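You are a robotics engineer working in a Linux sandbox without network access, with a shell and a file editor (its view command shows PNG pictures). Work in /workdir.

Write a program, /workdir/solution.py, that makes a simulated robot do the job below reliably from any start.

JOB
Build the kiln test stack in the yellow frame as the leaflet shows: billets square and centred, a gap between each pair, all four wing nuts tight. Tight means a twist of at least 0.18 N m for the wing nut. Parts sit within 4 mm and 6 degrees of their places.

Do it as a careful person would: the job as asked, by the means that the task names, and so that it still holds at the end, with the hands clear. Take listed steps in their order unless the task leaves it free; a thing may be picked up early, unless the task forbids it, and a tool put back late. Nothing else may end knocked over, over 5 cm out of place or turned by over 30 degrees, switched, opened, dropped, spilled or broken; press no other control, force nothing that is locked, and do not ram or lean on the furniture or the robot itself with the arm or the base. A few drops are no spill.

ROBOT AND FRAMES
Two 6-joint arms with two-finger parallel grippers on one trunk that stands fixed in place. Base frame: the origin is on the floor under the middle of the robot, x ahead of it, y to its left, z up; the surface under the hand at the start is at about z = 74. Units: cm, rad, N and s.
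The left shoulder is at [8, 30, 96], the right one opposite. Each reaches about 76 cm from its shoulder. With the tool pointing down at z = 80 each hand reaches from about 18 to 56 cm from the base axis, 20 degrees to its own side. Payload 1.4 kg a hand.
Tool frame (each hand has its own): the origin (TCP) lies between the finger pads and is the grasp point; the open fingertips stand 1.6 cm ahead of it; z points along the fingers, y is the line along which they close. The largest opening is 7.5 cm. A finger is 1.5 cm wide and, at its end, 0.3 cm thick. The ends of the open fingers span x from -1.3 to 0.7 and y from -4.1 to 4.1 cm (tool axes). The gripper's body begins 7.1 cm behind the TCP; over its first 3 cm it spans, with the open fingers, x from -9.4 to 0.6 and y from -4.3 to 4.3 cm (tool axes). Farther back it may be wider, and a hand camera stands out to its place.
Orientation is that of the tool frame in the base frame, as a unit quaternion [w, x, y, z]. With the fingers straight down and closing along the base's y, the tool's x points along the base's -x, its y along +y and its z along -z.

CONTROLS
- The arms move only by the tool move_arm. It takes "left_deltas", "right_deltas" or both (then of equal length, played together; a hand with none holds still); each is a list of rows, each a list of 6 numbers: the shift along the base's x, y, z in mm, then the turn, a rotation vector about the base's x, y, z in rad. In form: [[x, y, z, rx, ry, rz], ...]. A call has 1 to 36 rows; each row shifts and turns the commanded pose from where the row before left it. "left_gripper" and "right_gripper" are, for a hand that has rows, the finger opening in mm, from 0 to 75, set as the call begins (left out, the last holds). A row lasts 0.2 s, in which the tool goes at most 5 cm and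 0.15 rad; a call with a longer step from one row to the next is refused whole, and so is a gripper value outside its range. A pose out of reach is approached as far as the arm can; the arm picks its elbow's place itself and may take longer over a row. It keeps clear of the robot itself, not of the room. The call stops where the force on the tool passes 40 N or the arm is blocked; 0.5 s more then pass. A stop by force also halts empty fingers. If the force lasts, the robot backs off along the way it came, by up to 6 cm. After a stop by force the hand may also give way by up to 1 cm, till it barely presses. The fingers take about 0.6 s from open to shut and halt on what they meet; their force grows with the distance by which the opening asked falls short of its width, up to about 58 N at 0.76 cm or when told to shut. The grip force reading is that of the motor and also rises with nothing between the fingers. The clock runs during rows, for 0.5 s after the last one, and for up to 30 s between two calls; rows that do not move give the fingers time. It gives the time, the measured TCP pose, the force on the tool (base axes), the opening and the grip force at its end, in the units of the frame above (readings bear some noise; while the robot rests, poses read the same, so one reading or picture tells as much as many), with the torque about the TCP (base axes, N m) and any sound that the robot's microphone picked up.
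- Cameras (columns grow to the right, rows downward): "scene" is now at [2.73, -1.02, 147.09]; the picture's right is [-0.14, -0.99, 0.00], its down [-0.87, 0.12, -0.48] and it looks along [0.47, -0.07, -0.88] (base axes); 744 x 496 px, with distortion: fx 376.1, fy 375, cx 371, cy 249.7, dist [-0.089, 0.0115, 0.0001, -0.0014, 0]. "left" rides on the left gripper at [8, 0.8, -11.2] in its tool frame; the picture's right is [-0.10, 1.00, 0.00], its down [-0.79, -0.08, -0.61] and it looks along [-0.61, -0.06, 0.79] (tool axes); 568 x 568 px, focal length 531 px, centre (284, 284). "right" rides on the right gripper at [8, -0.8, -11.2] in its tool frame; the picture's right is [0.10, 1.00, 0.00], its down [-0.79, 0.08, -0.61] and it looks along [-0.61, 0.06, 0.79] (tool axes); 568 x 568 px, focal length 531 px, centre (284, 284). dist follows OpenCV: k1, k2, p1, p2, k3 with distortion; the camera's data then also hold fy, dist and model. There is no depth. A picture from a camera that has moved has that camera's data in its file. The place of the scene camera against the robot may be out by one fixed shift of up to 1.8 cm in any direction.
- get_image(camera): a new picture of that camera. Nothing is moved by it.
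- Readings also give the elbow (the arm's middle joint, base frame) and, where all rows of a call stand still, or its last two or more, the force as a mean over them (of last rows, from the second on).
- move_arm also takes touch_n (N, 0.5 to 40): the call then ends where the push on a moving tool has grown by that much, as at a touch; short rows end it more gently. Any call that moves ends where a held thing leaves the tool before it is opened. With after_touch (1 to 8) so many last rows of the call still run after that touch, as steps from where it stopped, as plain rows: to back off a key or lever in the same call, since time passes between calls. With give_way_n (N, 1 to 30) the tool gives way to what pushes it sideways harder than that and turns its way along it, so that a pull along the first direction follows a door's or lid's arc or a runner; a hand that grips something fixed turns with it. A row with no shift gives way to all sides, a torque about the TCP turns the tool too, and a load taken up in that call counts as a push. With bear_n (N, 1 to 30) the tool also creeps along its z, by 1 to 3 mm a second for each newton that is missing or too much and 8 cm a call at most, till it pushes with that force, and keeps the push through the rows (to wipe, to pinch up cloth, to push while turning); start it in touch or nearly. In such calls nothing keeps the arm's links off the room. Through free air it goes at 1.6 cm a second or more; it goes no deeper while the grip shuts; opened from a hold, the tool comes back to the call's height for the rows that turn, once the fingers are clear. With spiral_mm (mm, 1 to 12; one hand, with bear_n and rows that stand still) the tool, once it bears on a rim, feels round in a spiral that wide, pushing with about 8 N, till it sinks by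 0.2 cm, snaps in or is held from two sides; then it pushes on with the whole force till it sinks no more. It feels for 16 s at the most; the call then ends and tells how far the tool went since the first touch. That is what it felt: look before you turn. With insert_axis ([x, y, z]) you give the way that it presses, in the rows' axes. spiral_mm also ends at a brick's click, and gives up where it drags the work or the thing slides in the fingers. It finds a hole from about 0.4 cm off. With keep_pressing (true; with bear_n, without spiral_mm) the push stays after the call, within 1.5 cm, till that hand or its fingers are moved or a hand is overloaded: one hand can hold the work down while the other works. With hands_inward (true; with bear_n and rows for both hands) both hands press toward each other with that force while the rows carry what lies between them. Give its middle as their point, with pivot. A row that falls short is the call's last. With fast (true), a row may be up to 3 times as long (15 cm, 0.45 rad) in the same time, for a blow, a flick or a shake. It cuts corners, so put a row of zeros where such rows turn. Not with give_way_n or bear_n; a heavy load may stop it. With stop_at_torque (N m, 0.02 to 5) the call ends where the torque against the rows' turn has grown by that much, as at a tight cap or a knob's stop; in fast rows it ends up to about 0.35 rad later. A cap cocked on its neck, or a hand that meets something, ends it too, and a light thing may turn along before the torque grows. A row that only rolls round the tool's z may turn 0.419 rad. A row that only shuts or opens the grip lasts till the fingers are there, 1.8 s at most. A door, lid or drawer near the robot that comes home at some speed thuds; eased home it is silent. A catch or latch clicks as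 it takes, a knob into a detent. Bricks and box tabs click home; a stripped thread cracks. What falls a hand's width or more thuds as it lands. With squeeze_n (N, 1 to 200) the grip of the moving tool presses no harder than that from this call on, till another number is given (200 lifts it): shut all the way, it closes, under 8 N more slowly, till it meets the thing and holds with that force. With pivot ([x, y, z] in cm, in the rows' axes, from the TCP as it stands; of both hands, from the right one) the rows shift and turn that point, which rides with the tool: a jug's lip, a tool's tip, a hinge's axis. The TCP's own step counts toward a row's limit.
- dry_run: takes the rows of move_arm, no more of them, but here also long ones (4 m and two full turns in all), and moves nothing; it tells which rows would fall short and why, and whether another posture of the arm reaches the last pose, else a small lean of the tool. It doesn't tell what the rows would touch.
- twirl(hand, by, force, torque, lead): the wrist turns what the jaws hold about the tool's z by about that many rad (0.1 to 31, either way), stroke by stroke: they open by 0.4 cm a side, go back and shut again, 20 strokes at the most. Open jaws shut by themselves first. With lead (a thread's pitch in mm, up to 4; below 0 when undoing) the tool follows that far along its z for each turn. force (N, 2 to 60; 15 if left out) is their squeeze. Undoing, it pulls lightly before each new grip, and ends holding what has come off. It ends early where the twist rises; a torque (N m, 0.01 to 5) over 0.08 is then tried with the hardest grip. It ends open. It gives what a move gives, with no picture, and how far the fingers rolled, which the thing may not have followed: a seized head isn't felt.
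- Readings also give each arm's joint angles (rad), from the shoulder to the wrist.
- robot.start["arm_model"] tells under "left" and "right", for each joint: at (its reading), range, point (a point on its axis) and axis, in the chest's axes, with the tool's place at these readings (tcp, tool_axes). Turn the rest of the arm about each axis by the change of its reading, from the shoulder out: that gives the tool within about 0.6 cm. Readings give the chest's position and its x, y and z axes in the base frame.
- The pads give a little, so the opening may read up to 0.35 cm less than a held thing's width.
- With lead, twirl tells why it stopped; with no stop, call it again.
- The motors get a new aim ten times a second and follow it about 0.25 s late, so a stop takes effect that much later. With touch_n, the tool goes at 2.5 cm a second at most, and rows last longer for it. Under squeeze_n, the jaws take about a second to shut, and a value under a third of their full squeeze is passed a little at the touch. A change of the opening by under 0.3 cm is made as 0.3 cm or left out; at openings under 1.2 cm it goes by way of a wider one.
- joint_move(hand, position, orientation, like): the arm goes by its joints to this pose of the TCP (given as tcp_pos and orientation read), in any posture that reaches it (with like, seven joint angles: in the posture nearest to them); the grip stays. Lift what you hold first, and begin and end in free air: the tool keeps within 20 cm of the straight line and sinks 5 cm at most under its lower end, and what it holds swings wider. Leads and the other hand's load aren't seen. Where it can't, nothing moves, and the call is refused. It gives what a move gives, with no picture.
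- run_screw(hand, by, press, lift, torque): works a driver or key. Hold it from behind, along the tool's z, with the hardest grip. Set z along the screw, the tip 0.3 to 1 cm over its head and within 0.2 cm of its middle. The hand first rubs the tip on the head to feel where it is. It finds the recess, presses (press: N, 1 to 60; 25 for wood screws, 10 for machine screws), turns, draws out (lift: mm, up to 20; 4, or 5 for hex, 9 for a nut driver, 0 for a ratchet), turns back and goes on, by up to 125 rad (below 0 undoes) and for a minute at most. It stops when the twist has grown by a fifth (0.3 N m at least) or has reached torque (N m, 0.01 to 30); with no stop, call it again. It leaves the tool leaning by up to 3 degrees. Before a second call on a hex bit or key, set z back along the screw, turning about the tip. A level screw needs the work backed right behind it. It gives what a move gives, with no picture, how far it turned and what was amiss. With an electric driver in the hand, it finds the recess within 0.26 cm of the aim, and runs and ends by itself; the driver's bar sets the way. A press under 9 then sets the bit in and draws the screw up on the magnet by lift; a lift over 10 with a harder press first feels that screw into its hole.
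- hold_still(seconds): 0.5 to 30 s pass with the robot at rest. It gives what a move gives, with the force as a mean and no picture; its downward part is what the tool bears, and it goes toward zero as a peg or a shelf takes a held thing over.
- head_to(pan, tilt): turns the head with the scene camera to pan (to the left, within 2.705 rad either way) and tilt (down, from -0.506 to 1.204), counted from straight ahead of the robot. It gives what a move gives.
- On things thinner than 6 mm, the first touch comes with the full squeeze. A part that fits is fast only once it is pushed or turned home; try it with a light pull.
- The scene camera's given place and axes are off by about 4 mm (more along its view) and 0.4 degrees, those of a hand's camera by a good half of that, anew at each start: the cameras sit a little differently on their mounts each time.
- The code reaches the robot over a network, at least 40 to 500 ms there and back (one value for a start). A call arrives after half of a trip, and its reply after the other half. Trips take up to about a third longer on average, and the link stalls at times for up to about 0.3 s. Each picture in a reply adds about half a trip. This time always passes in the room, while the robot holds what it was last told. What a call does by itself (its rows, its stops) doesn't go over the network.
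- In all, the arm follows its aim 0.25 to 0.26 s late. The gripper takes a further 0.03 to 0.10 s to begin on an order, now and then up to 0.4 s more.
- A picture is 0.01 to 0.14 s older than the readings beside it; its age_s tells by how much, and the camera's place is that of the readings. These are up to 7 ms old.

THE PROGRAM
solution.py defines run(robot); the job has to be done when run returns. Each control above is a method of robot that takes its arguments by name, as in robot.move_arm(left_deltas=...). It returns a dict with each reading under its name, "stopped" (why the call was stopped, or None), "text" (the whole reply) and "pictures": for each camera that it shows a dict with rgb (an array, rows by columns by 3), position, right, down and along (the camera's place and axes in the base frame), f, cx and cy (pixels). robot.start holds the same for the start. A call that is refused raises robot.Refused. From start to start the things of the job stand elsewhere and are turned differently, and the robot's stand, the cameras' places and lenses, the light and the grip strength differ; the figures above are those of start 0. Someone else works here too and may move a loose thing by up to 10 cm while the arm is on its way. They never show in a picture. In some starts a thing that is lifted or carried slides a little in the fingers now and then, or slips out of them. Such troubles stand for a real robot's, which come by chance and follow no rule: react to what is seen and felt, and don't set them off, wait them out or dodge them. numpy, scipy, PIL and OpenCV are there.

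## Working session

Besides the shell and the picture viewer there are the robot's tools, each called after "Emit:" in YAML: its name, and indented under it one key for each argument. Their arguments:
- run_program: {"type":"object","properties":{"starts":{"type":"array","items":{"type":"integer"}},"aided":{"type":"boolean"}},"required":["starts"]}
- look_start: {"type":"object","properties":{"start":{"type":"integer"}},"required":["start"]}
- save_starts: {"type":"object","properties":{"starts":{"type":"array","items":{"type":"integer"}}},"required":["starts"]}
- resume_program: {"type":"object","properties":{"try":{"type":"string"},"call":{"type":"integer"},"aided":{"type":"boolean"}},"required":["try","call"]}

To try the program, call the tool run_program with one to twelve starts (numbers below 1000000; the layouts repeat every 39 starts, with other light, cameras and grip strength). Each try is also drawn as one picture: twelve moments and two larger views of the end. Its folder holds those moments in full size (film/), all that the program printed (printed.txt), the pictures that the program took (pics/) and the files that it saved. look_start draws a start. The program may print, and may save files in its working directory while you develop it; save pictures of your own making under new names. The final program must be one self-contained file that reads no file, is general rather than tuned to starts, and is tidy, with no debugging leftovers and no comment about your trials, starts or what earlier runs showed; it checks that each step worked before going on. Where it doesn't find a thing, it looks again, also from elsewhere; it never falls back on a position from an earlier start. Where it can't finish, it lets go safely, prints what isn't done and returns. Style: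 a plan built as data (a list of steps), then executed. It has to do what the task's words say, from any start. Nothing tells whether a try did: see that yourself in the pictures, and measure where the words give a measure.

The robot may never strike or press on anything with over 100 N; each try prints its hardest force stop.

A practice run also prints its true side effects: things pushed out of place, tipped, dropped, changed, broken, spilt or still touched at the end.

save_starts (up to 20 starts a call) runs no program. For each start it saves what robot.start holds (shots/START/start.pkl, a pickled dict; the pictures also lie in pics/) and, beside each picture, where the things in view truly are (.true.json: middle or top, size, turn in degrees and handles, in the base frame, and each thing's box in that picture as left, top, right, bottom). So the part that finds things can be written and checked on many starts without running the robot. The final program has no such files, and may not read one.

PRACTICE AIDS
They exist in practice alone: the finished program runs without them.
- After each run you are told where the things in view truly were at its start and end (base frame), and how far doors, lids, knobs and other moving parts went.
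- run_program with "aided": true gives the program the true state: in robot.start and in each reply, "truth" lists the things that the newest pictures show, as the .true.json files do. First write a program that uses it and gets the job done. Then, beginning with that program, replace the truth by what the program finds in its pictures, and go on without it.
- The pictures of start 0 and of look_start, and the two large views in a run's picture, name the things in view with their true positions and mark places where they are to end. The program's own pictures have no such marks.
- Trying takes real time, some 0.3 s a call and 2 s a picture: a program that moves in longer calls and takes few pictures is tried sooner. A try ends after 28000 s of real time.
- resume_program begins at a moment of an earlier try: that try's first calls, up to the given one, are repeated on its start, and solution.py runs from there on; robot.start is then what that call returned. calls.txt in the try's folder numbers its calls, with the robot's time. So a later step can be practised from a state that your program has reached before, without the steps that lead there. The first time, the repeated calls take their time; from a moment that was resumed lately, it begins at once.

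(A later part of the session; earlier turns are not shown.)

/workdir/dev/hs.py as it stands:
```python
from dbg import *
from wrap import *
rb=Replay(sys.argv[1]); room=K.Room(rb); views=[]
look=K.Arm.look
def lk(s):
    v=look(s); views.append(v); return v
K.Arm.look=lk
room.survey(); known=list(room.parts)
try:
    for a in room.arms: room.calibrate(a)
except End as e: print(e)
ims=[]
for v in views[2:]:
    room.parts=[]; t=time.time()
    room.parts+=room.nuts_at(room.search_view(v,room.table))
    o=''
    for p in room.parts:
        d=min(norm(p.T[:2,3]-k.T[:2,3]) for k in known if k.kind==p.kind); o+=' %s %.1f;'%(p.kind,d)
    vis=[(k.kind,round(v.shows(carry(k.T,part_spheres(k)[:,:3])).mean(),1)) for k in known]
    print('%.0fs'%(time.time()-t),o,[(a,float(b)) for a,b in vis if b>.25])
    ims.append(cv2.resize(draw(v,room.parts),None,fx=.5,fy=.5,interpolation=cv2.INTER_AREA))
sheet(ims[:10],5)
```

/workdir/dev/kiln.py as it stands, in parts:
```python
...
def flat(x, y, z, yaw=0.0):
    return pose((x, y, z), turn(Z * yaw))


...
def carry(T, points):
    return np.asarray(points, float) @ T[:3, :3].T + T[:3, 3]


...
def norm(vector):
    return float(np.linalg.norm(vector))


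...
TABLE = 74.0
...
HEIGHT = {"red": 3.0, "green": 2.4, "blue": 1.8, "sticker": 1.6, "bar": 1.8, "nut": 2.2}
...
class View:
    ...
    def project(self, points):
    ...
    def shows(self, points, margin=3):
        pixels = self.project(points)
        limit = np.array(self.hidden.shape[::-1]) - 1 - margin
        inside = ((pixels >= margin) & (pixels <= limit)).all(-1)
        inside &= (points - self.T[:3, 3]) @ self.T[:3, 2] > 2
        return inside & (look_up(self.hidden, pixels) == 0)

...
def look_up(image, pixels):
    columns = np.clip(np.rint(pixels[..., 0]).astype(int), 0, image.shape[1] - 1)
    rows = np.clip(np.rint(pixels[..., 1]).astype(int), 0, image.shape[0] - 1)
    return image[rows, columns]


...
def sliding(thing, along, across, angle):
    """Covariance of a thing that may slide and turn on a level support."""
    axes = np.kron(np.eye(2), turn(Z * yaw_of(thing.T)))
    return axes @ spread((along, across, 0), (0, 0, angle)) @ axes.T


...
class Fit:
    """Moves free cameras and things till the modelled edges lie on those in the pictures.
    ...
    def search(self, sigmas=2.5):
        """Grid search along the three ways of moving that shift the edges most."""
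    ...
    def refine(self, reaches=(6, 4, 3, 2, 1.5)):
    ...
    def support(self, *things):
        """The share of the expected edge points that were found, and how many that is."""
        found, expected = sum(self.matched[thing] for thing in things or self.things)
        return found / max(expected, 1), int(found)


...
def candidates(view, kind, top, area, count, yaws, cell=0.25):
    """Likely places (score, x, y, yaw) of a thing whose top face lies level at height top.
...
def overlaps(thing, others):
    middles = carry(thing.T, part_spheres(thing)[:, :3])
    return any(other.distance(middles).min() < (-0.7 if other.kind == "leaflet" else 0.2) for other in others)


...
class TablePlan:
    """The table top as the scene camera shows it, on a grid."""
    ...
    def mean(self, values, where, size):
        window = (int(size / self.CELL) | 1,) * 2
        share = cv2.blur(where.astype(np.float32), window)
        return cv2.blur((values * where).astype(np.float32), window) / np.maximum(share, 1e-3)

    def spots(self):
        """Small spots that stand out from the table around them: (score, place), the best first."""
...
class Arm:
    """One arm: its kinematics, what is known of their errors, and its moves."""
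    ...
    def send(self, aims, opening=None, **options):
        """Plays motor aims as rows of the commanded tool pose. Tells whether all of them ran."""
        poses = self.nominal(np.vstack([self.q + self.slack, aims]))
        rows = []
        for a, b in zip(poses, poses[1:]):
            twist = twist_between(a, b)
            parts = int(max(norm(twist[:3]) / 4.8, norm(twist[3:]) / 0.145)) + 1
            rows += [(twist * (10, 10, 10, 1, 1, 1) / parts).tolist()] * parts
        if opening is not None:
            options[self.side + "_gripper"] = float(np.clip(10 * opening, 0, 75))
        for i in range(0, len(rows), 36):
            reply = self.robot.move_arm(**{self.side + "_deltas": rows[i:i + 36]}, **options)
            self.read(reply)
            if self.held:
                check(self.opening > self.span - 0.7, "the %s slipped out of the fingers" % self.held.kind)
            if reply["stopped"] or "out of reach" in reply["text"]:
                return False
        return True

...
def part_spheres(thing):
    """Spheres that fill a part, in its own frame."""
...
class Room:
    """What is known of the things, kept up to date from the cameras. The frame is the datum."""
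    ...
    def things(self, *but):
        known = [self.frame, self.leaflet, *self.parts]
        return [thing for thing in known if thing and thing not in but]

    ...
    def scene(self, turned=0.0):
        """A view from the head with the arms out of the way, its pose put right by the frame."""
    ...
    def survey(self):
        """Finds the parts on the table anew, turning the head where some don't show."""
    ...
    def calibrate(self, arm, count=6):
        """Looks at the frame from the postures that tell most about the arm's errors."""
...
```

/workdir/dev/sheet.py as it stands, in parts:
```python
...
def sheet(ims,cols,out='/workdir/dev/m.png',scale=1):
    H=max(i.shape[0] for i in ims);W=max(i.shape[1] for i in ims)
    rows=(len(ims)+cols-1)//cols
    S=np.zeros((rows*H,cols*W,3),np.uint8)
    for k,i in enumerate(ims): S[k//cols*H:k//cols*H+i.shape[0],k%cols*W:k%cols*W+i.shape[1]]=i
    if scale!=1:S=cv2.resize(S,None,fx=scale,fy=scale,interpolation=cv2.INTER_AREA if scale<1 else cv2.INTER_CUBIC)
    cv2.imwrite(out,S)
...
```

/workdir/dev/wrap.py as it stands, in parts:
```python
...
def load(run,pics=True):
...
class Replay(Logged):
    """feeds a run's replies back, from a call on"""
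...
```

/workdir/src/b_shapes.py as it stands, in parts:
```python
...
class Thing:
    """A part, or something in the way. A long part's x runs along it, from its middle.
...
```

```bash
cd /workdir/dev && python hs.py 014 2>&1 | tail -14; cat sheet.py
```

```text
2s  red 0.0; green 0.0; sticker 0.0; sticker 0.1; sticker 4.2; sticker 7.0; bar 0.0; bar 1.0; nut 30.2; nut 31.2; nut 30.3; [('red', 0.4), ('green', 0.4), ('sticker', 1.0), ('sticker', 0.5), ('sticker', 1.0), ('bar', 0.3), ('bar', 0.5)]
2s  red 0.0; red 17.3; green 0.1; blue 19.3; sticker 0.0; sticker 0.1; sticker 7.5; bar 0.0; bar 0.0; nut 23.9; nut 34.1; nut 30.3; nut 27.5; [('red', 0.4), ('sticker', 0.3), ('sticker', 0.4), ('sticker', 0.5), ('bar', 0.7), ('bar', 0.8)]
2s  red 0.1; red 5.1; blue 19.0; sticker 0.2; bar 0.1; bar 0.1; nut 37.0; nut 11.4; nut 6.5; nut 0.9; [('red', 1.0), ('green', 0.9), ('blue', 1.0), ('sticker', 0.4), ('sticker', 1.0), ('bar', 0.7), ('bar', 1.0), ('nut', 1.0), ('nut', 1.0)]
2s  red 2.5; red 9.5; green 11.0; blue 4.0; sticker 0.2; sticker 0.2; bar 0.1; bar 0.1; nut 29.6; nut 1.5; nut 38.3; nut 47.7; [('red', 0.3), ('green', 0.7), ('blue', 0.4), ('sticker', 1.0), ('sticker', 1.0), ('bar', 0.5), ('bar', 0.9), ('nut', 0.3)]
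2s  red 0.2; red 16.1; green 0.0; blue 19.1; sticker 2.9; sticker 12.5; bar 0.1; bar 0.3; nut 36.1; nut 29.3; nut 27.5; nut 34.1; [('red', 0.9), ('green', 0.4), ('blue', 0.7), ('sticker', 0.8), ('sticker', 0.3), ('bar', 0.7), ('bar', 0.7), ('nut', 1.0)]
2s  red 0.1; red 0.2; green 0.0; sticker 0.0; bar 0.1; bar 0.6; nut 29.8; nut 13.0; nut 31.8; nut 46.2; [('red', 0.3), ('red', 0.3), ('green', 0.8), ('sticker', 0.5), ('bar', 0.6), ('bar', 0.9)]
2s  red 0.2; green 0.1; green 0.6; blue 0.8; sticker 0.4; sticker 1.5; sticker 20.2; bar 56.0; bar 2.3; nut 0.8; nut 38.1; nut 32.5; nut 34.7; [('red', 1.0), ('green', 0.4), ('green', 0.6), ('blue', 0.9), ('sticker', 0.7), ('sticker', 0.3), ('sticker', 0.3), ('sticker', 0.5), ('bar', 0.6), ('bar', 0.8), ('nut', 1.0)]
2s  red 0.0; red 5.8; green 0.1; blue 0.1; sticker 0.1; sticker 22.8; bar 2.4; bar 2.2; nut 15.0; nut 0.3; nut 37.6; nut 37.7; [('red', 0.7), ('blue', 0.5), ('sticker', 0.9), ('bar', 0.9), ('bar', 0.8), ('nut', 1.0)]
2s  red 0.2; red 4.7; green 0.8; green 11.2; sticker 0.4; bar 0.3; bar 0.1; nut 1.6; nut 1.6; nut 34.3; nut 25.4; [('red', 0.9), ('green', 1.0), ('blue', 1.0), ('sticker', 1.0), ('bar', 0.8), ('bar', 1.0), ('nut', 1.0), ('nut', 1.0)]
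2s  red 2.8; red 2.1; green 0.2; blue 0.1; sticker 0.1; bar 56.3; bar 0.1; nut 0.6; nut 14.9; [('red', 0.7), ('green', 0.6), ('blue', 0.8), ('sticker', 1.0), ('bar', 0.5), ('nut', 1.0)]
import cv2,glob,numpy as np,sys,os
def sheet(ims,cols,out='/workdir/dev/m.png',scale=1):
    H=max(i.shape[0] for i in ims);W=max(i.shape[1] for i in ims)
    rows=(len(ims)+cols-1)//cols
    S=np.zeros((rows*H,cols*W,3),np.uint8)
    for k,i in enumerate(ims): S[k//cols*H:k//cols*H+i.shape[0],k%cols*W:k%cols*W+i.shape[1]]=i
    if scale!=1:S=cv2.resize(S,None,fx=scale,fy=scale,interpolation=cv2.INTER_AREA if scale<1 else cv2.INTER_CUBIC)
    cv2.imwrite(out,S)
if __name__=='__main__':
    f=sorted(glob.glob(sys.argv[1]+'/pics/*.png'))
    f=eval('f['+sys.argv[2]+']') if ':' in sys.argv[2] else [f[int(i)] for i in sys.argv[2].split(',')]
    ims=[]
    for x in f:
        i=cv2.imread(x);cv2.putText(i,os.path.basename(x)[:-4],(3,i.shape[0]-6),0,.6,(0,255,255),1);ims.append(i)
    sheet(ims,int(sys.argv[3]),scale=float(sys.argv[4]) if len(sys.argv)>4 else 1)
```

```bash
cd /workdir/dev && cat > hs2.py <<'EOF'
from dbg import *
from wrap import *
rb=Replay(sys.argv[1]); room=K.Room(rb); views=[]
look=K.Arm.look
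def lk(s):
    v=look(s); views.append(v); return v
K.Arm.look=lk
room.survey(); known=list(room.parts)
try:
    for a in room.arms: room.calibrate(a)
except End as e: print(e)
rows=[]
for v in views[2:]:
    for kind in ('red','green','blue','sticker','bar'):
        same=[k for k in known if k.kind==kind]
        for score,x,y,yaw in candidates(v,kind,TABLE+HEIGHT[kind],(48,-10,70),6,np.arange(0,np.pi,np.pi/60),cell=1/3):
            part=Thing(kind,flat(x,y,TABLE+HEIGHT[kind]/2,yaw))
            near=min(same,key=lambda k:norm(k.T[:2,3]-(x,y)))
            others=[room.frame,room.leaflet]+[k for k in known if k is not near]
            fit=Fit([v],[part],{part:sliding(part,1,.4,.04)},others,spacing=3).search().refine()
            su,n=fit.support()
            if overlaps(part,others) or score<.15 or su<.4: continue
            vis=v.shows(carry(part.T,part_spheres(part)[:,:3])).mean()
            rows.append((kind,score,su,vis,norm(near.T[:2,3]-part.T[:2,3])))
    for nut in [k for k in known if k.kind=='nut']:
        sp=TablePlan(v,[room.frame,room.leaflet]+[k for k in known if k is not nut],room.table).spots()
        print('nut vis %d'%v.shows(nut.T[None,:3,3])[0],' '.join('%.1f@%.0f'%(s,norm(p[:2]-nut.T[:2,3])) for s,p in sp if s>1.3), end=' | ') if v.shows(nut.T[None,:3,3])[0] else 0
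print()
for good in (1,0):
    print('TRUE' if good else 'FALSE',' '.join('%s %.2f %.2f %.1f (%.0f);'%(r[0][:3],*r[1:]) for r in rows if (r[4]<1.5)==good and r[3]>.45))
EOF
python hs2.py 014 2>&1 | tail -14
```

```text
nut vis 1 6.3@1 2.4@39 2.2@47 2.1@44 2.0@24 2.0@55 1.6@30 | nut vis 1 2.4@38 2.2@58 2.1@45 2.0@34 2.0@62 1.6@38 | nut vis 1 5.9@1 4.5@34 2.1@34 1.7@62 1.6@18 1.6@60 1.5@22 1.4@40 | nut vis 1 6.8@1 2.6@57 2.3@53 2.0@68 1.7@68 1.6@16 1.5@35 1.5@60 | nut vis 1 6.7@0 3.2@38 1.7@34 1.6@42 | nut vis 1 5.5@2 3.5@34 2.0@35 1.9@28 1.6@33 1.5@35 1.5@17 | nut vis 1 5.5@1 3.5@49 2.0@15 1.9@31 1.6@8 1.5@34 1.5@21 | nut vis 1 5.5@1 1.7@27 | 
TRUE sti 0.94 0.96 1.0 (0); sti 0.93 0.97 1.0 (0); bar 0.49 0.99 0.5 (0); sti 0.46 0.96 0.5 (0); bar 0.60 0.99 0.7 (0); bar 0.56 0.99 0.8 (0); gre 0.55 1.00 0.9 (0); blu 0.54 0.99 1.0 (0); sti 0.74 0.98 1.0 (0); bar 0.58 0.83 0.8 (1); bar 0.47 0.99 1.0 (0); sti 0.95 0.98 1.0 (0); sti 0.92 0.95 1.0 (0); bar 0.53 0.93 0.9 (0); bar 0.50 0.99 0.5 (0); red 0.69 0.54 0.8 (1); blu 0.81 1.00 0.7 (1); sti 0.81 1.00 0.8 (1); bar 0.66 0.98 0.7 (0); bar 0.62 0.99 0.7 (0); gre 0.84 1.00 0.8 (0); sti 0.45 0.96 0.5 (0); bar 0.81 1.00 0.9 (0); bar 0.55 1.00 0.6 (0); red 1.00 0.99 1.0 (0); blu 0.76 1.00 0.9 (0); sti 0.73 0.56 0.9 (1); sti 0.46 0.71 0.5 (1); red 0.96 0.99 0.7 (0); blu 0.85 0.96 0.5 (0); sti 0.90 0.98 0.9 (0); red 0.89 0.99 0.9 (0); gre 1.06 0.88 1.0 (1); blu 1.02 0.88 1.0 (1); sti 0.84 0.95 1.0 (0); bar 0.74 0.96 0.8 (0); bar 0.64 0.99 1.0 (0); red 0.73 0.58 0.7 (1); blu 0.90 0.99 0.8 (0); sti 0.86 1.00 1.0 (0); bar 0.34 0.99 0.5 (0);
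FALSE sti 0.55 0.92 0.5 (4); sti 0.50 0.76 0.7 (7); sti 0.46 0.43 0.7 (7); red 0.68 0.46 1.0 (3); bar 0.68 0.60 1.0 (71); bar 0.68 0.47 1.0 (69); bar 0.60 0.53 0.9 (70); bar 0.49 0.42 1.0 (69); blu 0.52 0.71 0.6 (6); sti 0.66 0.56 1.0 (45); bar 0.69 0.55 1.0 (67); bar 0.52 0.43 1.0 (72); red 0.93 0.58 1.0 (3); sti 0.31 0.42 0.5 (2); bar 0.40 0.55 0.7 (2); sti 0.48 0.55 1.0 (8); sti 0.39 0.53 0.9 (21); gre 0.75 0.53 0.7 (2); sti 0.46 0.69 0.9 (36); sti 0.46 0.58 1.0 (20); bar 0.92 0.49 0.9 (56); bar 0.67 0.65 0.9 (2); bar 0.51 0.64 0.7 (3); blu 0.54 0.41 0.5 (19); sti 0.48 0.47 0.9 (37); bar 0.73 0.63 1.0 (2); bar 0.69 0.58 0.9 (2); red 0.68 0.44 1.0 (3); red 0.64 0.44 0.9 (5); sti 0.44 0.48 1.0 (42); sti 0.43 0.40 1.0 (42); sti 0.38 0.56 0.8 (30); bar 0.86 0.54 1.0 (55); bar 0.80 0.47 1.0 (60); red 1.01 0.49 0.8 (3); gre 0.92 0.67 0.6 (2); gre 0.53 0.54 0.5 (2); sti 0.44 0.52 1.0 (38); bar 0.89 0.56 1.0 (56);
```

Emit:
run_program:
  starts: [41,42,46,49,54,57]

```text
start 41: the program ran to its end; ended at 558 s after 206 calls; force stops 0; side effects: none; picture: runs/031_start41/film.png
truly, at the start (base frame, cm): red-ended billet middle [43.0, 26.5, 75.5], turned 4.0 degrees; red-ended billet middle [42.4, -17.0, 75.5], turned 4.0 degrees; drilled sticker middle [52.4, 44.1, 74.8], turned 7.0 degrees; drilled sticker middle [39.8, -42.0, 74.8], turned 105.0 degrees; green-ended billet middle [37.6, -6.7, 75.2], turned 4.0 degrees; green-ended billet middle [36.2, 45.6, 75.2], turned 2.0 degrees; drilled sticker middle [59.9, 39.9, 74.8], turned 5.0 degrees; drilled sticker middle [72.0, -21.5, 74.8], turned -33.0 degrees; blue-ended billet middle [37.3, 37.2, 74.9], turned 7.0 degrees; blue-ended billet middle [48.7, -25.7, 74.9], turned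 -7.0 degrees; clamp bar middle [58.0, 12.1, 74.9], turned -9.0 degrees; clamp bar middle [66.3, 11.6, 74.9], turned -178.0 degrees; wing nut middle [28.0, 55.3, 75.1], turned -5.0 degrees; wing nut middle [34.3, 55.9, 75.1], turned -25.0 degrees; wing nut middle [27.9, -26.2, 75.1], turned -23.0 degrees; wing nut middle [52.7, -33.4, 75.1], turned -5.0 degrees
truly, at the end (base frame, cm): red-ended billet middle [43.0, 26.5, 75.5], turned 4.0 degrees; red-ended billet middle [51.0, -16.5, 75.5], turned 4.0 degrees; drilled sticker middle [52.4, 44.1, 74.8], turned 7.0 degrees; drilled sticker middle [39.8, -42.0, 74.8], turned 105.0 degrees; green-ended billet middle [37.6, -6.7, 75.2], turned 4.0 degrees; green-ended billet middle [36.2, 45.6, 75.2], turned 2.0 degrees; drilled sticker middle [59.9, 39.9, 74.8], turned 5.0 degrees; drilled sticker middle [72.0, -21.5, 74.8], turned -33.0 degrees; blue-ended billet middle [37.3, 37.2, 74.9], turned 7.0 degrees; blue-ended billet middle [48.7, -25.7, 74.9], turned -7.0 degrees; clamp bar middle [58.0, 12.1, 74.9], turned -9.0 degrees; clamp bar middle [66.3, 11.6, 74.9], turned -178.0 degrees; wing nut middle [28.0, 55.3, 75.1], turned -5.0 degrees; wing nut middle [34.3, 55.9, 75.1], turned -25.0 degrees; wing nut middle [27.9, -26.2, 75.1], turned -23.0 degrees; wing nut middle [52.7, -33.4, 75.1], turned -5.0 degrees
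lay a red billet: the red doesn't show in the fingers
lay a red billet: the place is out of reach with this grip
lay a red billet: the place is out of reach with this grip
lay a red billet: the place is out of reach with this grip
lay a red billet: the red met something
lay a red billet: the place is out of reach with this grip
lay a red billet: the red met something
Not done: lay a red billet; lay a red billet; true up the red billets; thread on a sticker; thread on a sticker; lay a green billet; lay a green billet; true up the green billets; thread on a sticker; thread on a sticker; lay a blue billet; lay a blue billet; true up the blue billets; thread on a bar; thread on a bar; set on a wing nut; run down a wing nut; set on a wing nut; run down a wing nut; set on a wing nut; run down a wing nut; set on a wing nut; run down a wing nut; tighten a wing nut; tighten a wing nut; tighten a wing nut; tighten a wing nut; clear the hands
cpu 95 s, mem 243 MB

start 42: the program ran to its end; ended at 678 s after 320 calls; force stops 0; side effects: none; picture: runs/031_start42/film.png
truly, at the start (base frame, cm): red-ended billet middle [44.0, 12.1, 75.5], turned -1.0 degrees; red-ended billet middle [41.5, -31.4, 75.5], turned 2.0 degrees; drilled sticker middle [58.0, 23.6, 74.8], turned -2.0 degrees; drilled sticker middle [48.9, -17.8, 74.8], turned 90.0 degrees; green-ended billet middle [44.5, -23.7, 75.2], turned 3.0 degrees; green-ended billet middle [40.1, 29.4, 75.2], turned 3.0 degrees; drilled sticker middle [72.9, 28.2, 74.8], turned -133.0 degrees; drilled sticker middle [64.0, -38.8, 74.8], turned -59.0 degrees; blue-ended billet middle [42.6, 21.5, 74.9], turned -2.0 degrees; blue-ended billet middle [41.3, -42.0, 74.9], turned 2.0 degrees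; clamp bar middle [63.0, -11.5, 74.9], turned 1.0 degrees; clamp bar middle [70.4, -1.8, 74.9], turned 173.0 degrees; wing nut middle [56.4, 42.5, 74.8], turned -94.0 degrees; wing nut middle [45.9, 37.1, 75.1], turned 27.0 degrees; wing nut middle [36.9, -48.6, 74.8], turned -88.0 degrees; wing nut middle [49.0, -52.4, 74.8], turned 136.0 degrees
truly, at the end (base frame, cm): red-ended billet middle [44.2, -5.0, 78.1], turned -90.0 degrees; red-ended billet middle [51.6, -5.1, 78.1], turned 90.0 degrees; drilled sticker middle [57.4, 18.9, 75.1], turned 25.0 degrees; drilled sticker middle [48.0, -12.0, 80.4], turned 90.0 degrees; green-ended billet middle [51.8, -5.2, 82.4], turned 90.0 degrees; green-ended billet middle [44.4, -5.0, 82.4], turned -90.0 degrees; drilled sticker middle [48.1, 1.9, 84.4], turned -90.0 degrees; drilled sticker middle [48.0, 1.9, 80.4], turned -90.0 degrees; blue-ended billet middle [42.6, 21.5, 74.9], turned -2.0 degrees; blue-ended billet middle [41.3, -42.0, 74.9], turned 2.0 degrees; clamp bar middle [63.0, -11.5, 74.9], turned 1.0 degrees; clamp bar middle [70.4, -1.8, 74.9], turned 173.0 degrees; wing nut middle [56.4, 42.5, 74.8], turned -94.0 degrees; wing nut middle [45.9, 37.1, 75.1], turned 27.0 degrees; wing nut middle [36.9, -48.6, 74.8], turned -88.0 degrees; wing nut middle [49.0, -52.4, 74.8], turned 136.0 degrees
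thread on a sticker: the sticker slipped out of the fingers
thread on a sticker: the sticker isn't where it was
thread on a sticker: the fingers missed the sticker
thread on a sticker: the sticker isn't where it was
thread on a sticker: the sticker isn't where it was
thread on a sticker: the fingers missed the sticker
thread on a sticker: the sticker isn't where it was
thread on a sticker: the sticker isn't where it was
Not done: thread on a sticker; lay a blue billet; lay a blue billet; true up the blue billets; thread on a bar; thread on a bar; set on a wing nut; run down a wing nut; set on a wing nut; run down a wing nut; set on a wing nut; run down a wing nut; set on a wing nut; run down a wing nut; tighten a wing nut; tighten a wing nut; tighten a wing nut; tighten a wing nut; clear the hands
cpu 41 s, mem 250 MB

start 46: the program ran to its end; ended at 904 s after 405 calls; force stops 0; side effects: none; picture: runs/031_start46/film.png
truly, at the start (base frame, cm): red-ended billet middle [35.4, 2.7, 75.5], turned 2.0 degrees; red-ended billet middle [39.2, -41.6, 75.5], turned -4.0 degrees; drilled sticker middle [52.7, 12.5, 74.8], turned 1.0 degrees; drilled sticker middle [54.2, -45.4, 74.8], turned 1.0 degrees; green-ended billet middle [39.1, -32.6, 75.2], turned -4.0 degrees; green-ended billet middle [37.6, 20.6, 75.2], turned 5.0 degrees; drilled sticker middle [59.0, 11.8, 74.8], turned 178.0 degrees; drilled sticker middle [70.8, -51.1, 74.8], turned 20.0 degrees; blue-ended billet middle [36.9, 12.0, 74.9], turned 1.0 degrees; blue-ended billet middle [40.2, -50.7, 74.9], turned 0.0 degrees; clamp bar middle [57.7, -11.1, 74.9], turned 4.0 degrees; clamp bar middle [63.2, -21.2, 74.9], turned -2.0 degrees; wing nut middle [28.6, 32.3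, 74.8], turned -163.0 degrees; wing nut middle [50.5, 30.7, 74.8], turned 90.0 degrees; wing nut middle [37.2, -61.4, 74.8], turned 98.0 degrees; wing nut middle [50.3, -59.7, 75.1], turned -24.0 degrees
truly, at the end (base frame, cm): red-ended billet middle [39.4, -14.9, 78.1], turned -90.0 degrees; red-ended billet middle [46.7, -15.1, 78.1], turned 90.0 degrees; drilled sticker middle [42.9, -22.0, 80.4], turned 90.0 degrees; drilled sticker middle [43.1, -8.0, 80.4], turned 90.0 degrees; green-ended billet middle [46.7, -14.9, 82.4], turned 90.0 degrees; green-ended billet middle [39.4, -15.0, 82.4], turned -90.0 degrees; drilled sticker middle [43.0, -8.1, 84.4], turned -90.0 degrees; drilled sticker middle [70.8, -51.1, 74.8], turned 20.0 degrees; blue-ended billet middle [36.9, 12.0, 74.9], turned 1.0 degrees; blue-ended billet middle [40.2, -50.7, 74.9], turned 0.0 degrees; clamp bar middle [57.7, -11.1, 74.9], turned 4.0 degrees; clamp bar middle [63.2, -21.2, 74.9], turned -2.0 degrees; wing nut middle [28.6, 32.3, 74.8], turned -163.0 degrees; wing nut middle [50.5, 30.7, 74.8], turned 90.0 degrees; wing nut middle [37.2, -61.4, 74.8], turned 98.0 degrees; wing nut middle [50.3, -59.7, 75.1], turned -24.0 degrees
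find the parts: the right hand's camera doesn't make out the frame
thread on a sticker: no loose sticker is in sight
thread on a sticker: no loose sticker is in sight
thread on a sticker: no loose sticker is in sight
thread on a sticker: no loose sticker is in sight
thread on a sticker: no loose sticker is in sight
thread on a sticker: no loose sticker is in sight
thread on a sticker: no loose sticker is in sight
Not done: thread on a sticker; lay a blue billet; lay a blue billet; true up the blue billets; thread on a bar; thread on a bar; set on a wing nut; run down a wing nut; set on a wing nut; run down a wing nut; set on a wing nut; run down a wing nut; set on a wing nut; run down a wing nut; tighten a wing nut; tighten a wing nut; tighten a wing nut; tighten a wing nut; clear the hands
cpu 70 s, mem 274 MB

start 49: the program ran to its end; ended at 446 s after 150 calls; force stops 1, the hardest at 40 N; side effects: none; picture: runs/031_start49/film.png
truly, at the start (base frame, cm): red-ended billet middle [25.9, 12.1, 75.5], turned 2.0 degrees; red-ended billet middle [29.8, -32.2, 75.5], turned -3.0 degrees; drilled sticker middle [43.0, 22.0, 74.8], turned 1.0 degrees; drilled sticker middle [44.4, -27.2, 74.8], turned 173.0 degrees; green-ended billet middle [28.5, -22.3, 75.2], turned -167.0 degrees; green-ended billet middle [27.4, 30.3, 75.2], turned -4.0 degrees; drilled sticker middle [49.9, 31.8, 74.8], turned 163.0 degrees; drilled sticker middle [53.9, -22.3, 74.8], turned -175.0 degrees; blue-ended billet middle [30.1, 22.2, 74.9], turned 3.0 degrees; blue-ended billet middle [28.5, -40.8, 74.9], turned 5.0 degrees; clamp bar middle [46.9, -5.4, 74.9], turned 2.0 degrees; clamp bar middle [54.3, 1.4, 74.9], turned -9.0 degrees; wing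 nut middle [25.4, 38.1, 75.1], turned 9.0 degrees; wing nut middle [26.3, 42.1, 75.1], turned -6.0 degrees; wing nut middle [37.3, -49.6, 74.8], turned 60.0 degrees
truly, at the end (base frame, cm): red-ended billet middle [25.5, 12.9, 75.5], turned 0.0 degrees; red-ended billet middle [26.8, -31.0, 75.5], turned -1.0 degrees; drilled sticker middle [43.0, 22.0, 74.8], turned 1.0 degrees; drilled sticker middle [44.4, -27.2, 74.8], turned 173.0 degrees; green-ended billet middle [28.5, -22.3, 75.2], turned -167.0 degrees; green-ended billet middle [27.4, 30.3, 75.2], turned -4.0 degrees; drilled sticker middle [49.9, 31.8, 74.8], turned 163.0 degrees; drilled sticker middle [53.9, -22.3, 74.8], turned -175.0 degrees; blue-ended billet middle [30.1, 22.2, 74.9], turned 3.0 degrees; blue-ended billet middle [28.5, -40.8, 74.9], turned 5.0 degrees; clamp bar middle [46.9, -5.4, 74.9], turned 2.0 degrees; clamp bar middle [54.3, 1.4, 74.9], turned -9.0 degrees; wing nut middle [25.4, 38.1, 75.1], turned 9.0 degrees; wing nut middle [26.3, 42.1, 75.1], turned -6.0 degrees; wing nut middle [20.1, -53.8, 74.8], turned 149.0 degrees; wing nut middle [37.3, -49.6, 74.8], turned 60.0 degrees
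lay a red billet: the red doesn't show in the fingers
lay a red billet: the fingers met something
lay a red billet: the fingers met something
lay a red billet: the fingers met something
lay a red billet: the red isn't where it was
lay a red billet: the red isn't where it was
lay a red billet: the red isn't where it was
Not done: lay a red billet; lay a red billet; true up the red billets; thread on a sticker; thread on a sticker; lay a green billet; lay a green billet; true up the green billets; thread on a sticker; thread on a sticker; lay a blue billet; lay a blue billet; true up the blue billets; thread on a bar; thread on a bar; set on a wing nut; run down a wing nut; set on a wing nut; run down a wing nut; set on a wing nut; run down a wing nut; set on a wing nut; run down a wing nut; tighten a wing nut; tighten a wing nut; tighten a wing nut; tighten a wing nut; clear the hands
cpu 42 s, mem 254 MB

start 54: the program ran to its end; ended at 2075 s after 939 calls; force stops 1, the hardest at 40 N; side effects: none; picture: runs/031_start54/film.png
truly, at the start (base frame, cm): red-ended billet middle [40.5, 2.7, 75.5], turned 4.0 degrees; red-ended billet middle [40.1, -42.4, 75.5], turned -1.0 degrees; drilled sticker middle [58.2, 14.0, 74.8], turned -7.0 degrees; drilled sticker middle [58.0, -41.0, 74.8], turned -1.0 degrees; green-ended billet middle [42.7, -34.0, 75.2], turned -4.0 degrees; green-ended billet middle [41.5, 20.3, 75.2], turned 10.0 degrees; drilled sticker middle [67.0, 13.4, 74.8], turned 5.0 degrees; drilled sticker middle [65.5, -36.7, 74.8], turned -167.0 degrees; blue-ended billet middle [43.7, 11.3, 74.9], turned 2.0 degrees; blue-ended billet middle [40.6, -50.1, 74.9], turned 1.0 degrees; clamp bar middle [64.6, -11.2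, 74.9], turned 166.0 degrees; clamp bar middle [77.9, 16.3, 74.9], turned 163.0 degrees; wing nut middle [41.3, 31.1, 74.8], turned 169.0 degrees; wing nut middle [54.4, 28.7, 75.1], turned -33.0 degrees
truly, at the end (base frame, cm): red-ended billet middle [44.2, -15.2, 78.1], turned 90.0 degrees; red-ended billet middle [51.6, -15.0, 78.1], turned 90.0 degrees; drilled sticker middle [47.9, -8.1, 84.4], turned 90.0 degrees; drilled sticker middle [48.1, -7.9, 80.4], turned 90.0 degrees; green-ended billet middle [51.8, -15.1, 82.4], turned 90.0 degrees; green-ended billet middle [44.2, -15.1, 82.4], turned 90.0 degrees; drilled sticker middle [47.9, -22.0, 84.4], turned 90.0 degrees; drilled sticker middle [48.1, -21.9, 80.4], turned -90.0 degrees; blue-ended billet middle [44.3, -14.9, 86.1], turned -90.0 degrees; blue-ended billet middle [51.7, -15.0, 86.1], turned 90.0 degrees; clamp bar middle [47.9, -22.1, 87.9], turned -90.0 degrees; clamp bar middle [47.9, -8.1, 87.9], turned 90.0 degrees; wing nut middle [39.8, -8.0, 90.0], turned -151.0 degrees; wing nut middle [56.2, -8.0, 90.0], turned 81.0 degrees; wing nut middle [40.8, -58.9, 74.8], turned -171.0 degrees; wing nut middle [38.7, -44.7, 74.7], turned -58.0 degrees
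thread on a bar: the bar's holes don't find the rods
thread on a bar: the bar sticks on the rods
run down a wing nut: the hand was stopped on the wing nut
set on a wing nut: the fingers missed the nut
set on a wing nut: the fingers met something
set on a wing nut: the fingers met something
set on a wing nut: the nut isn't where it was
set on a wing nut: the nut doesn't show in the fingers
set on a wing nut: what looked like a wing nut is none
set on a wing nut: what looked like a wing nut is none
Not done: set on a wing nut; run down a wing nut; set on a wing nut; run down a wing nut; tighten a wing nut; tighten a wing nut; tighten a wing nut; tighten a wing nut; clear the hands
cpu 97 s, mem 257 MB

start 57: the program ran to its end; ended at 1651 s after 776 calls; force stops 0; side effects: none; picture: runs/031_start57/film.png
truly, at the start (base frame, cm): red-ended billet middle [32.7, 17.9, 75.5], turned 1.0 degrees; red-ended billet middle [34.7, -26.4, 75.5], turned -2.0 degrees; drilled sticker middle [47.8, 24.8, 74.8], turned -2.0 degrees; drilled sticker middle [49.0, -30.0, 74.8], turned -5.0 degrees; green-ended billet middle [34.8, -16.3, 75.2], turned 1.0 degrees; green-ended billet middle [31.8, 35.1, 75.2], turned 1.0 degrees; drilled sticker middle [58.0, 48.8, 74.8], turned 147.0 degrees; drilled sticker middle [63.3, -30.9, 74.8], turned 164.0 degrees; blue-ended billet middle [31.7, 25.5, 74.9], turned -2.0 degrees; blue-ended billet middle [30.1, -36.3, 74.9], turned -5.0 degrees; clamp bar middle [54.5, -4.2, 74.9], turned 1.0 degrees; clamp bar middle [55.6, 25.1, 74.9], turned 160.0 degrees; wing nut middle [23.7, 44.8, 74.8], turned -115.0 degrees; wing nut middle [47.2, 44.8, 75.1], turned -39.0 degrees; wing nut middle [23.8,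 -45.5, 75.1], turned 5.0 degrees; wing nut middle [45.1, -45.3, 75.1], turned 6.0 degrees
truly, at the end (base frame, cm): red-ended billet middle [34.3, -0.1, 78.1], turned -90.0 degrees; drilled sticker middle [37.9, 7.0, 80.4], turned -90.0 degrees; drilled sticker middle [37.9, 7.1, 84.4], turned -90.0 degrees; green-ended billet middle [41.8, 0.1, 82.4], turned 90.0 degrees; green-ended billet middle [34.2, 0.0, 82.4], turned -90.0 degrees; drilled sticker middle [37.9, -6.9, 80.4], turned 90.0 degrees; drilled sticker middle [38.0, -6.9, 84.4], turned 90.0 degrees; blue-ended billet middle [34.4, 0.2, 86.1], turned -90.0 degrees; blue-ended billet middle [41.7, -0.1, 86.1], turned 90.0 degrees; clamp bar middle [37.9, -7.0, 87.9], turned -90.0 degrees; clamp bar middle [37.9, 6.9, 87.9], turned 90.0 degrees; wing nut middle [46.2, 7.0, 90.0], turned -36.0 degrees; wing nut middle [29.8, 7.0, 90.0], turned -153.0 degrees; wing nut middle [37.0, -15.8, 74.7], turned 121.0 degrees; wing nut middle [46.2, -7.0, 90.0], turned 92.0 degrees
lay a green billet: the green slipped out of the fingers
lay a green billet: the green slipped out of the fingers
set on a wing nut: the fingers met something
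set on a wing nut: the wing nut can't be taken as it lies
set on a wing nut: what looked like a wing nut is none
run down a wing nut: the hand was stopped on the wing nut
set on a wing nut: the nut slipped out of the fingers
set on a wing nut: what looked like a wing nut is none
set on a wing nut: what looked like a wing nut is none
set on a wing nut: what looked like a wing nut is none
set on a wing nut: the wing nut can't be taken as it lies
set on a wing nut: the wing nut can't be taken as it lies
set on a wing nut: the wing nut can't be taken as it lies
Not done: set on a wing nut; run down a wing nut; tighten a wing nut; tighten a wing nut; tighten a wing nut; tighten a wing nut; clear the hands
cpu 80 s, mem 251 MB
```

```bash
cd /workdir; awk 'NR%4==0' /tmp/mon.txt | tr '\n' ';'; echo; cat dev/ov.py; sed -n '1,60p' runs/031_start41/notes.txt | cut -c1-130 | grep -v survey
```

```text
09:59:30 1117 0.34;10:03:30 1154 0.60;10:07:30 1061 0.30;10:11:31 767 0.40;10:15:31 646 0.25;10:19:31 639 0.24;10:23:31 648 0.13;10:27:31 609 0.15;10:31:31 466 0.02;10:35:31 442 0.10;10:39:31 341 0.21;
import sys,glob,cv2
from sheet import sheet
d=sorted(glob.glob(f'/workdir/runs/{sys.argv[1]}*'))[0]
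sheet([cv2.imread(f'{d}/ov/{int(i):03d}.jpg') for i in sys.argv[2].split(',')],int(sys.argv[3]),scale=float(sys.argv[4]) if len(sys.argv)>4 else 1)
0 STEP 0 find the parts
3 scene (0.87 509)
5 scene (0.90 501)
7 scene (0.92 556)
9 fit left (frame) 0.74 477 5.19 [-0.29 1.29 0.07 | -3.9 1.1 1.8]
11 fit left (frame) 0.87 594 14.13 [0.66 0.35 0.05 | -0.8 -0.3 -0.2]
13 fit left (frame) 0.91 656 9.71 [0.19 0.01 0.15 | 0.0 0.4 -0.4]
15 fit left (frame) 0.94 586 11.55 [0.27 -0.09 -0.06 | -0.1 0.3 -0.1]
17 fit left (frame) 0.95 672 1.91 [0.06 -0.05 -0.00 | 0.1 -0.0 -0.1]
19 fit left (frame) 0.88 590 3.01 [0.03 -0.02 -0.00 | 0.1 0.2 0.0]
23 fit right (frame) 0.86 632 0.86 [0.45 0.74 -0.04 | -0.4 -0.1 1.0]
25 fit right (frame) 0.86 719 2.72 [-0.03 0.14 -0.23 | -1.1 0.3 0.1]
27 fit right (frame) 0.83 571 0.98 [-0.10 -0.02 0.01 | 0.2 -0.2 0.0]
29 fit right (frame) 0.82 493 2.11 [-0.06 0.03 0.01 | 0.0 0.1 0.0]
31 fit right (frame) 0.82 576 0.52 [-0.03 -0.02 -0.03 | 0.1 0.0 -0.0]
33 fit right (frame) 0.83 571 0.21 [-0.00 -0.01 0.02 | 0.0 0.0 -0.0]
33 CHECKPOINT 0 call 33 t 74.60
33 STEP 1 lay a red billet
33 move red right 2.27 [42.60 -16.18] [-0.49 0.00 0.65] 0.66 6.90
35 fit right (red) 0.55 147 4.18 [-0.03 0.04 -0.12 | -0.1 0.3 -0.0]
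35 found red True [43.97 -16.22 75.50] 3.58 <2>
36 settle 0 0.17
37 settle 0 0.13
38 closed 5.15 [-1.60 -0.20 0.60]
40 held red (0.40 108) [-0.17 -0.01 -0.08 | 0.3 0.4 0.3] <3>
40 held red (0.27 9) [-0.10 -0.01 0.24 | 0.5 13.9 0.1] <4>
40 TROUBLE lay a red billet the red doesn't show in the fingers
47 scene (0.88 511)
49 scene (0.90 498)
51 scene (0.93 560)
54 fit left (frame) 0.83 423 7.31 [0.10 0.08 -0.07 | -0.0 0.1 -0.0]
54 searched (red green blue sticker bar) <6>
56 fit left (frame) 0.94 138 0.54 [-0.02 0.01 -0.01 | -0.1 0.0 0.0]
56 searched (red green blue sticker bar) <7>
59 fit right (frame) 0.84 177 1.14 [-0.03 0.04 0.01 | 0.0 0.0 0.0]
59 searched (red green blue sticker bar) <8>
59 move red right 2.60 [52.45 -15.49] [-0.49 0.00 0.65] 0.66 6.90
61 fit right (red) 1.00 268 5.49 [0.04 0.05 -0.10 | 0.0 0.2 -0.0]
61 found red True [52.63 -15.54 75.50] 4.00 <9>
62 settle 0 0.05
63 settle 0 0.12
64 closed 5.15 [0.10 -0.20 1.70]
66 held red (0.91 243) [-0.10 0.01 -0.10 | -0.5 -0.0 -0.0] <10>
66 TROUBLE lay a red billet the place is out of reach with this grip
73 scene (0.87 508)
75 scene (0.90 501)
77 scene (0.93 564)
79 fit right (frame) 0.77 277 1.08 [0.02 -0.04 -0.02 | -0.0 -0.0 -0.1]
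79 searched (red green blue sticker bar) <12>
82 fit left (frame) 0.97 130 1.36 [0.02 -0.04 0.02 | -0.1 -0.0 -0.0]
82 searched (red green blue sticker bar) <13>
85 fit right (frame) 0.86 181 1.46 [-0.02 0.04 0.02 | 0.0 -0.0 0.0]
85 searched (red green blue sticker bar) <14>
85 move red right 3.21 [52.36 -15.60] [-0.49 0.00 0.65] 0.66 6.90
87 fit right (red) 1.00 269 1.78 [0.01 0.01 -0.05 | 0.0 0.1 -0.0]
87 found red True [52.51 -15.62 75.50] 3.90 <15>
88 settle 0 0.43
```

```bash
cd /workdir/dev; grep survey ../runs/031_start41/notes.txt | head -1 | cut -c1-500; python - <<'EOF'
import cv2
from sheet import sheet
d='/workdir/runs/031_start41'
import glob
f=sorted(glob.glob(d+'/pics/*scene.png'))
sheet([cv2.imread(f[0]),cv2.imread(d+'/ov/001.jpg')],2)
print(f[:4])
EOF
```

```text
7 survey ((red [42.60 -16.20] 3) (green [37.80 -5.90] 4) (blue [48.90 -24.90] 173) (sticker [39.90 -41.30] 15) (sticker [72.20 -20.70] 57) (nut [52.90 -32.50] 0) (nut [28.10 -25.30] 0) (nut [80.30 -10.50] 0) (nut [74.20 -3.50] 0)) <1>
['/workdir/runs/031_start41/pics/000_scene.png', '/workdir/runs/031_start41/pics/004_scene.png', '/workdir/runs/031_start41/pics/006_scene.png', '/workdir/runs/031_start41/pics/008_scene.png']
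```

View /workdir/dev/m.png

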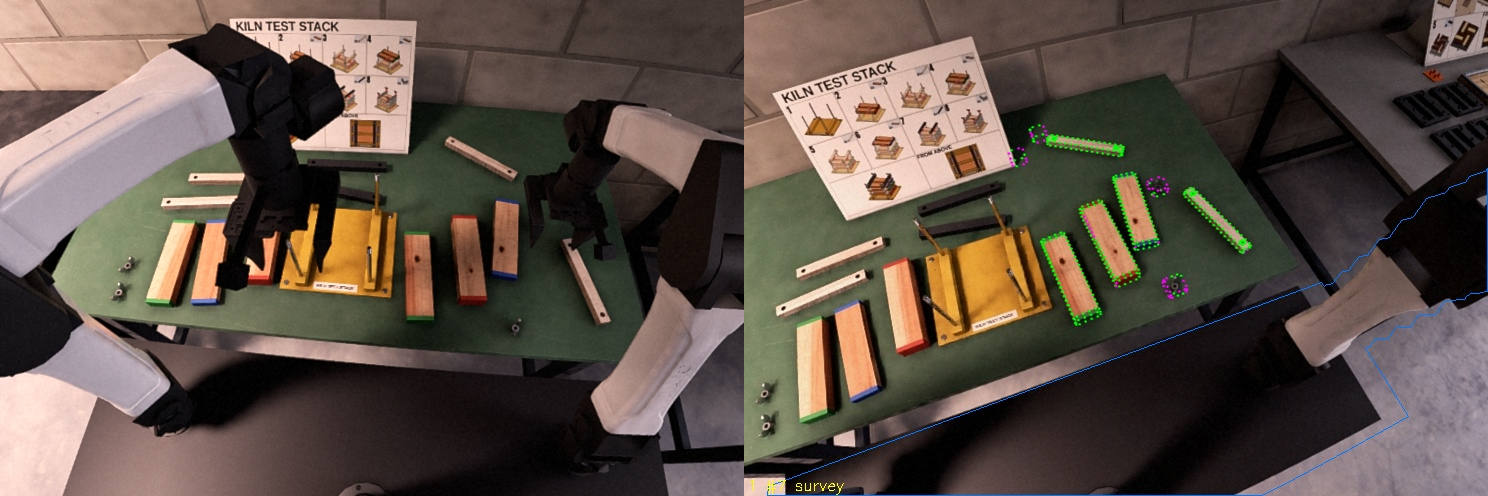

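```bash
cd /workdir/dev; cat > sv.py <<'EOF'
from dbg import *
from wrap import *
for st in (41,42,46,49,54,57):
    rb=Replay(glob.glob(f'/workdir/runs/031_start{st}')[0]); room=K.Room(rb)
    v=room.scene(); tp=TablePlan(v,room.things())
    tone=np.log(cv2.GaussianBlur(v.rgb,(0,0),2)+4)
    F=room.frame.T[:3,3]
    P=np.array([(x,F[1]+y,74) for x,y in ((24,-40),(24,40),(26,0),(70,45),(70,-45),(60,55))])
    t=look_up(tone,v.project(P)); lab=look_up(tone,v.project(F+[[-9.2,3.9,.6]]))[0]
    print(st,tp.low,tp.high,'table r',t[:,0]-t[:,1],'b',t[:,2]-t[:,1],'g',np.exp(t[:,1]).round(),'label',lab-lab[1])
EOF
python sv.py
```

```text
41 [ 22.75 -53.5 ] [92.25  3.5 ] table r [-0.15 -0.05 -0.11 -0.08 -0.15 -0.09] b [-0.23 -0.25 -0.34 -0.28 -0.28 -0.29] g [ 80. 142.  53. 130.  54. 149.] label [ 0.17  0.   -0.16]
42 [ 26.5 -68.5] [94.75 60.  ] table r [-0.01  0.03  0.05 -0.19 -0.25 -0.18] b [ 0.23  0.16  0.05 -0.26 -0.19 -0.24] g [  8.  47.  52.  84.  66. 103.] label [ 0.13  0.   -0.15]
46 [ 21.25 -79.25] [91.25 49.25] table r [-0.22 -0.21 -0.23 -0.2  -0.24 -0.16] b [-0.21 -0.25 -0.24 -0.25 -0.34 -0.21] g [ 67.  95.  74. 129.  36. 167.] label [ 0.11  0.   -0.11]
49 [ 16.75 -67.5 ] [83. 61.] table r [ 0.04  0.04  0.35 -0.25 -0.34 -0.21] b [-0.11 -0.38 -1.1  -0.22 -0.14 -0.17] g [141.  25.  95.  74.  80. 105.] label [ 0.1   0.   -0.05]
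54 [ 27.   -79.25] [94.75 49.25] table r [-0.03 -0.06  0.03 -0.24 -0.25 -0.24] b [ 0.28  0.43  0.1  -0.18 -0.13 -0.15] g [30. 10. 78. 82. 92. 93.] label [ 0.13  0.   -0.14]
57 [ 17.75 -62.75] [88.   65.75] table r [-0.07 -0.18 -0.23 -0.2  -0.28 -0.05] b [-0.19 -0.22 -0.21 -0.18 -0.2  -0.17] g [75. 60. 54. 95. 87. 89.] label [ 0.13  0.   -0.1 ]
```

```bash
cd /workdir; n(){ grep -v -E ' (settle|scene|CHECKPOINT) ' runs/031_start$1/notes.txt | cut -c1-${2:-125}; }; n 49 | sed -n '14,50p'; python - <<'EOF'
import sys; sys.path.insert(0,'dev')
from wrap import *
s,L=load('/workdir/runs/031_start49')
for n,name,k,r,t in L:
    if name=='move_arm' and (r['stopped'] or 'reach' in r['text'] or 'clear' in r['text']): print(n,r['stopped'],r['text'][:330].replace('\n',' '))
EOF
```

```text
31 fit right (frame) 0.50 371 7.13 [-0.03 0.31 0.01 | -0.7 -0.2 0.1]
33 fit right (frame) 0.89 625 83.34 [0.15 1.30 0.07 | -1.9 -0.6 0.1]
35 fit right (frame) 0.48 361 7.14 [0.15 0.30 0.02 | -0.7 0.0 0.1]
37 fit right (frame) 0.80 568 72.67 [0.11 1.23 0.10 | -1.8 -0.6 0.1]
39 fit right (frame) 0.79 603 28.48 [0.21 0.37 -0.20 | -0.6 -0.5 0.0]
39 STEP 1 lay a red billet
39 move red right 1.39 [29.79 -30.66] [-4.40 0.00 0.60] 0.00 6.90
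41 fit right (red) 0.92 184 9.87 [0.47 -0.12 -0.39 | -0.1 0.3 -0.0]
41 found red True [28.93 -29.59 75.50] -1.66 <2>
46 closed 5.16 [0.70 -0.20 0.10]
48 held red (0.53 78) [-0.06 -0.02 -0.13 | 0.1 0.5 0.1] <3>
48 held red (0.57 79) [-0.19 -0.02 -0.14 | 0.1 0.5 0.1] <4>
48 TROUBLE lay a red billet the red doesn't show in the fingers
59 survey ((red [26.90 -29.50] -1) (red [25.90 13.70] 2) (green [28.50 -20.80] 13) (blue [30.00 23.80] 3) (blue [28.60 -39.30
61 fit right (frame) 0.61 209 11.24 [0.08 0.30 -0.24 | -0.2 0.9 0.0]
61 searched (green) <6>
64 fit left (frame) 0.77 167 4.00 [-0.05 -0.04 0.03 | -0.1 0.2 -0.0]
64 searched (green) <7>
67 fit right (frame) 0.51 73 13.34 [0.13 -0.12 -0.01 | -0.3 -0.2 -0.1]
67 searched (green) <8>
67 move red right 9.33 [25.90 13.71] [3.30 -0.00 0.60] 0.00 6.90
69 fit right (frame) 0.61 73 3.87 [0.04 0.21 0.05 | 0.2 0.1 0.0]
69 fit right (red) 0.62 146 0.09 [0.01 -0.01 0.03 | 0.0 0.0 0.0]
69 found red True [25.85 14.14 75.50] 2.90 <9>
70 TROUBLE lay a red billet the fingers met something
76 survey ((red [25.80 13.70] 2) (red [26.90 -29.50] -1) (green [28.50 -20.80] 13) (green [27.50 34.30] 157) (blue [30.00 23.
76 move red right 10.58 [25.84 13.74] [3.30 -0.00 0.60] 0.00 6.90
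79 fit right (frame) 0.72 79 0.44 [-0.01 0.03 -0.00 | 0.0 -0.0 -0.0]
79 fit right (red) 0.68 129 0.01 [0.00 -0.00 -0.01 | -0.0 0.0 0.0]
79 found red True [25.83 14.03 75.50] 2.66 <11>
81 TROUBLE lay a red billet the fingers met something
87 survey ((red [26.90 -29.50] -1) (red [25.80 13.70] 2) (green [28.50 -20.80] 13) (green [27.50 34.30] 157) (blue [30.00 23.
87 move red right 9.80 [25.83 13.67] [3.30 -0.00 0.60] 0.00 6.90
90 fit right (frame) 0.39 62 0.25 [0.02 -0.01 0.01 | -0.0 -0.0 0.0]
90 fit right (red) 0.57 138 0.02 [-0.00 -0.01 0.00 | 0.0 0.0 0.0]
90 found red True [26.06 14.12 75.50] 2.64 <13>
93 TROUBLE lay a red billet the fingers met something
91 stopped in row 6 (right hand): the force on the tool passed its limit at 40 N (the readings are from after the stop); the commanded pose is now the measured one time: 251.9 left_tcp_pos: [7.76, 54.29, 98.02] left_orientation: [-0.006, -0.684, 0.729, -0.002] left_force: [0.1, 0.2, 0.4] left_ft_torque: [0.0, -0.01, -0.01] left_width: 7.44 left_finger_force: 0.1 left_joint angles: [-1.497, 0.068, 0.0, 1.758, 1.328, 1.576, 0.01] left_elbow: [6.3, 33.8, 122.3] right_tcp_pos: [29.1, 11.88, 75
```

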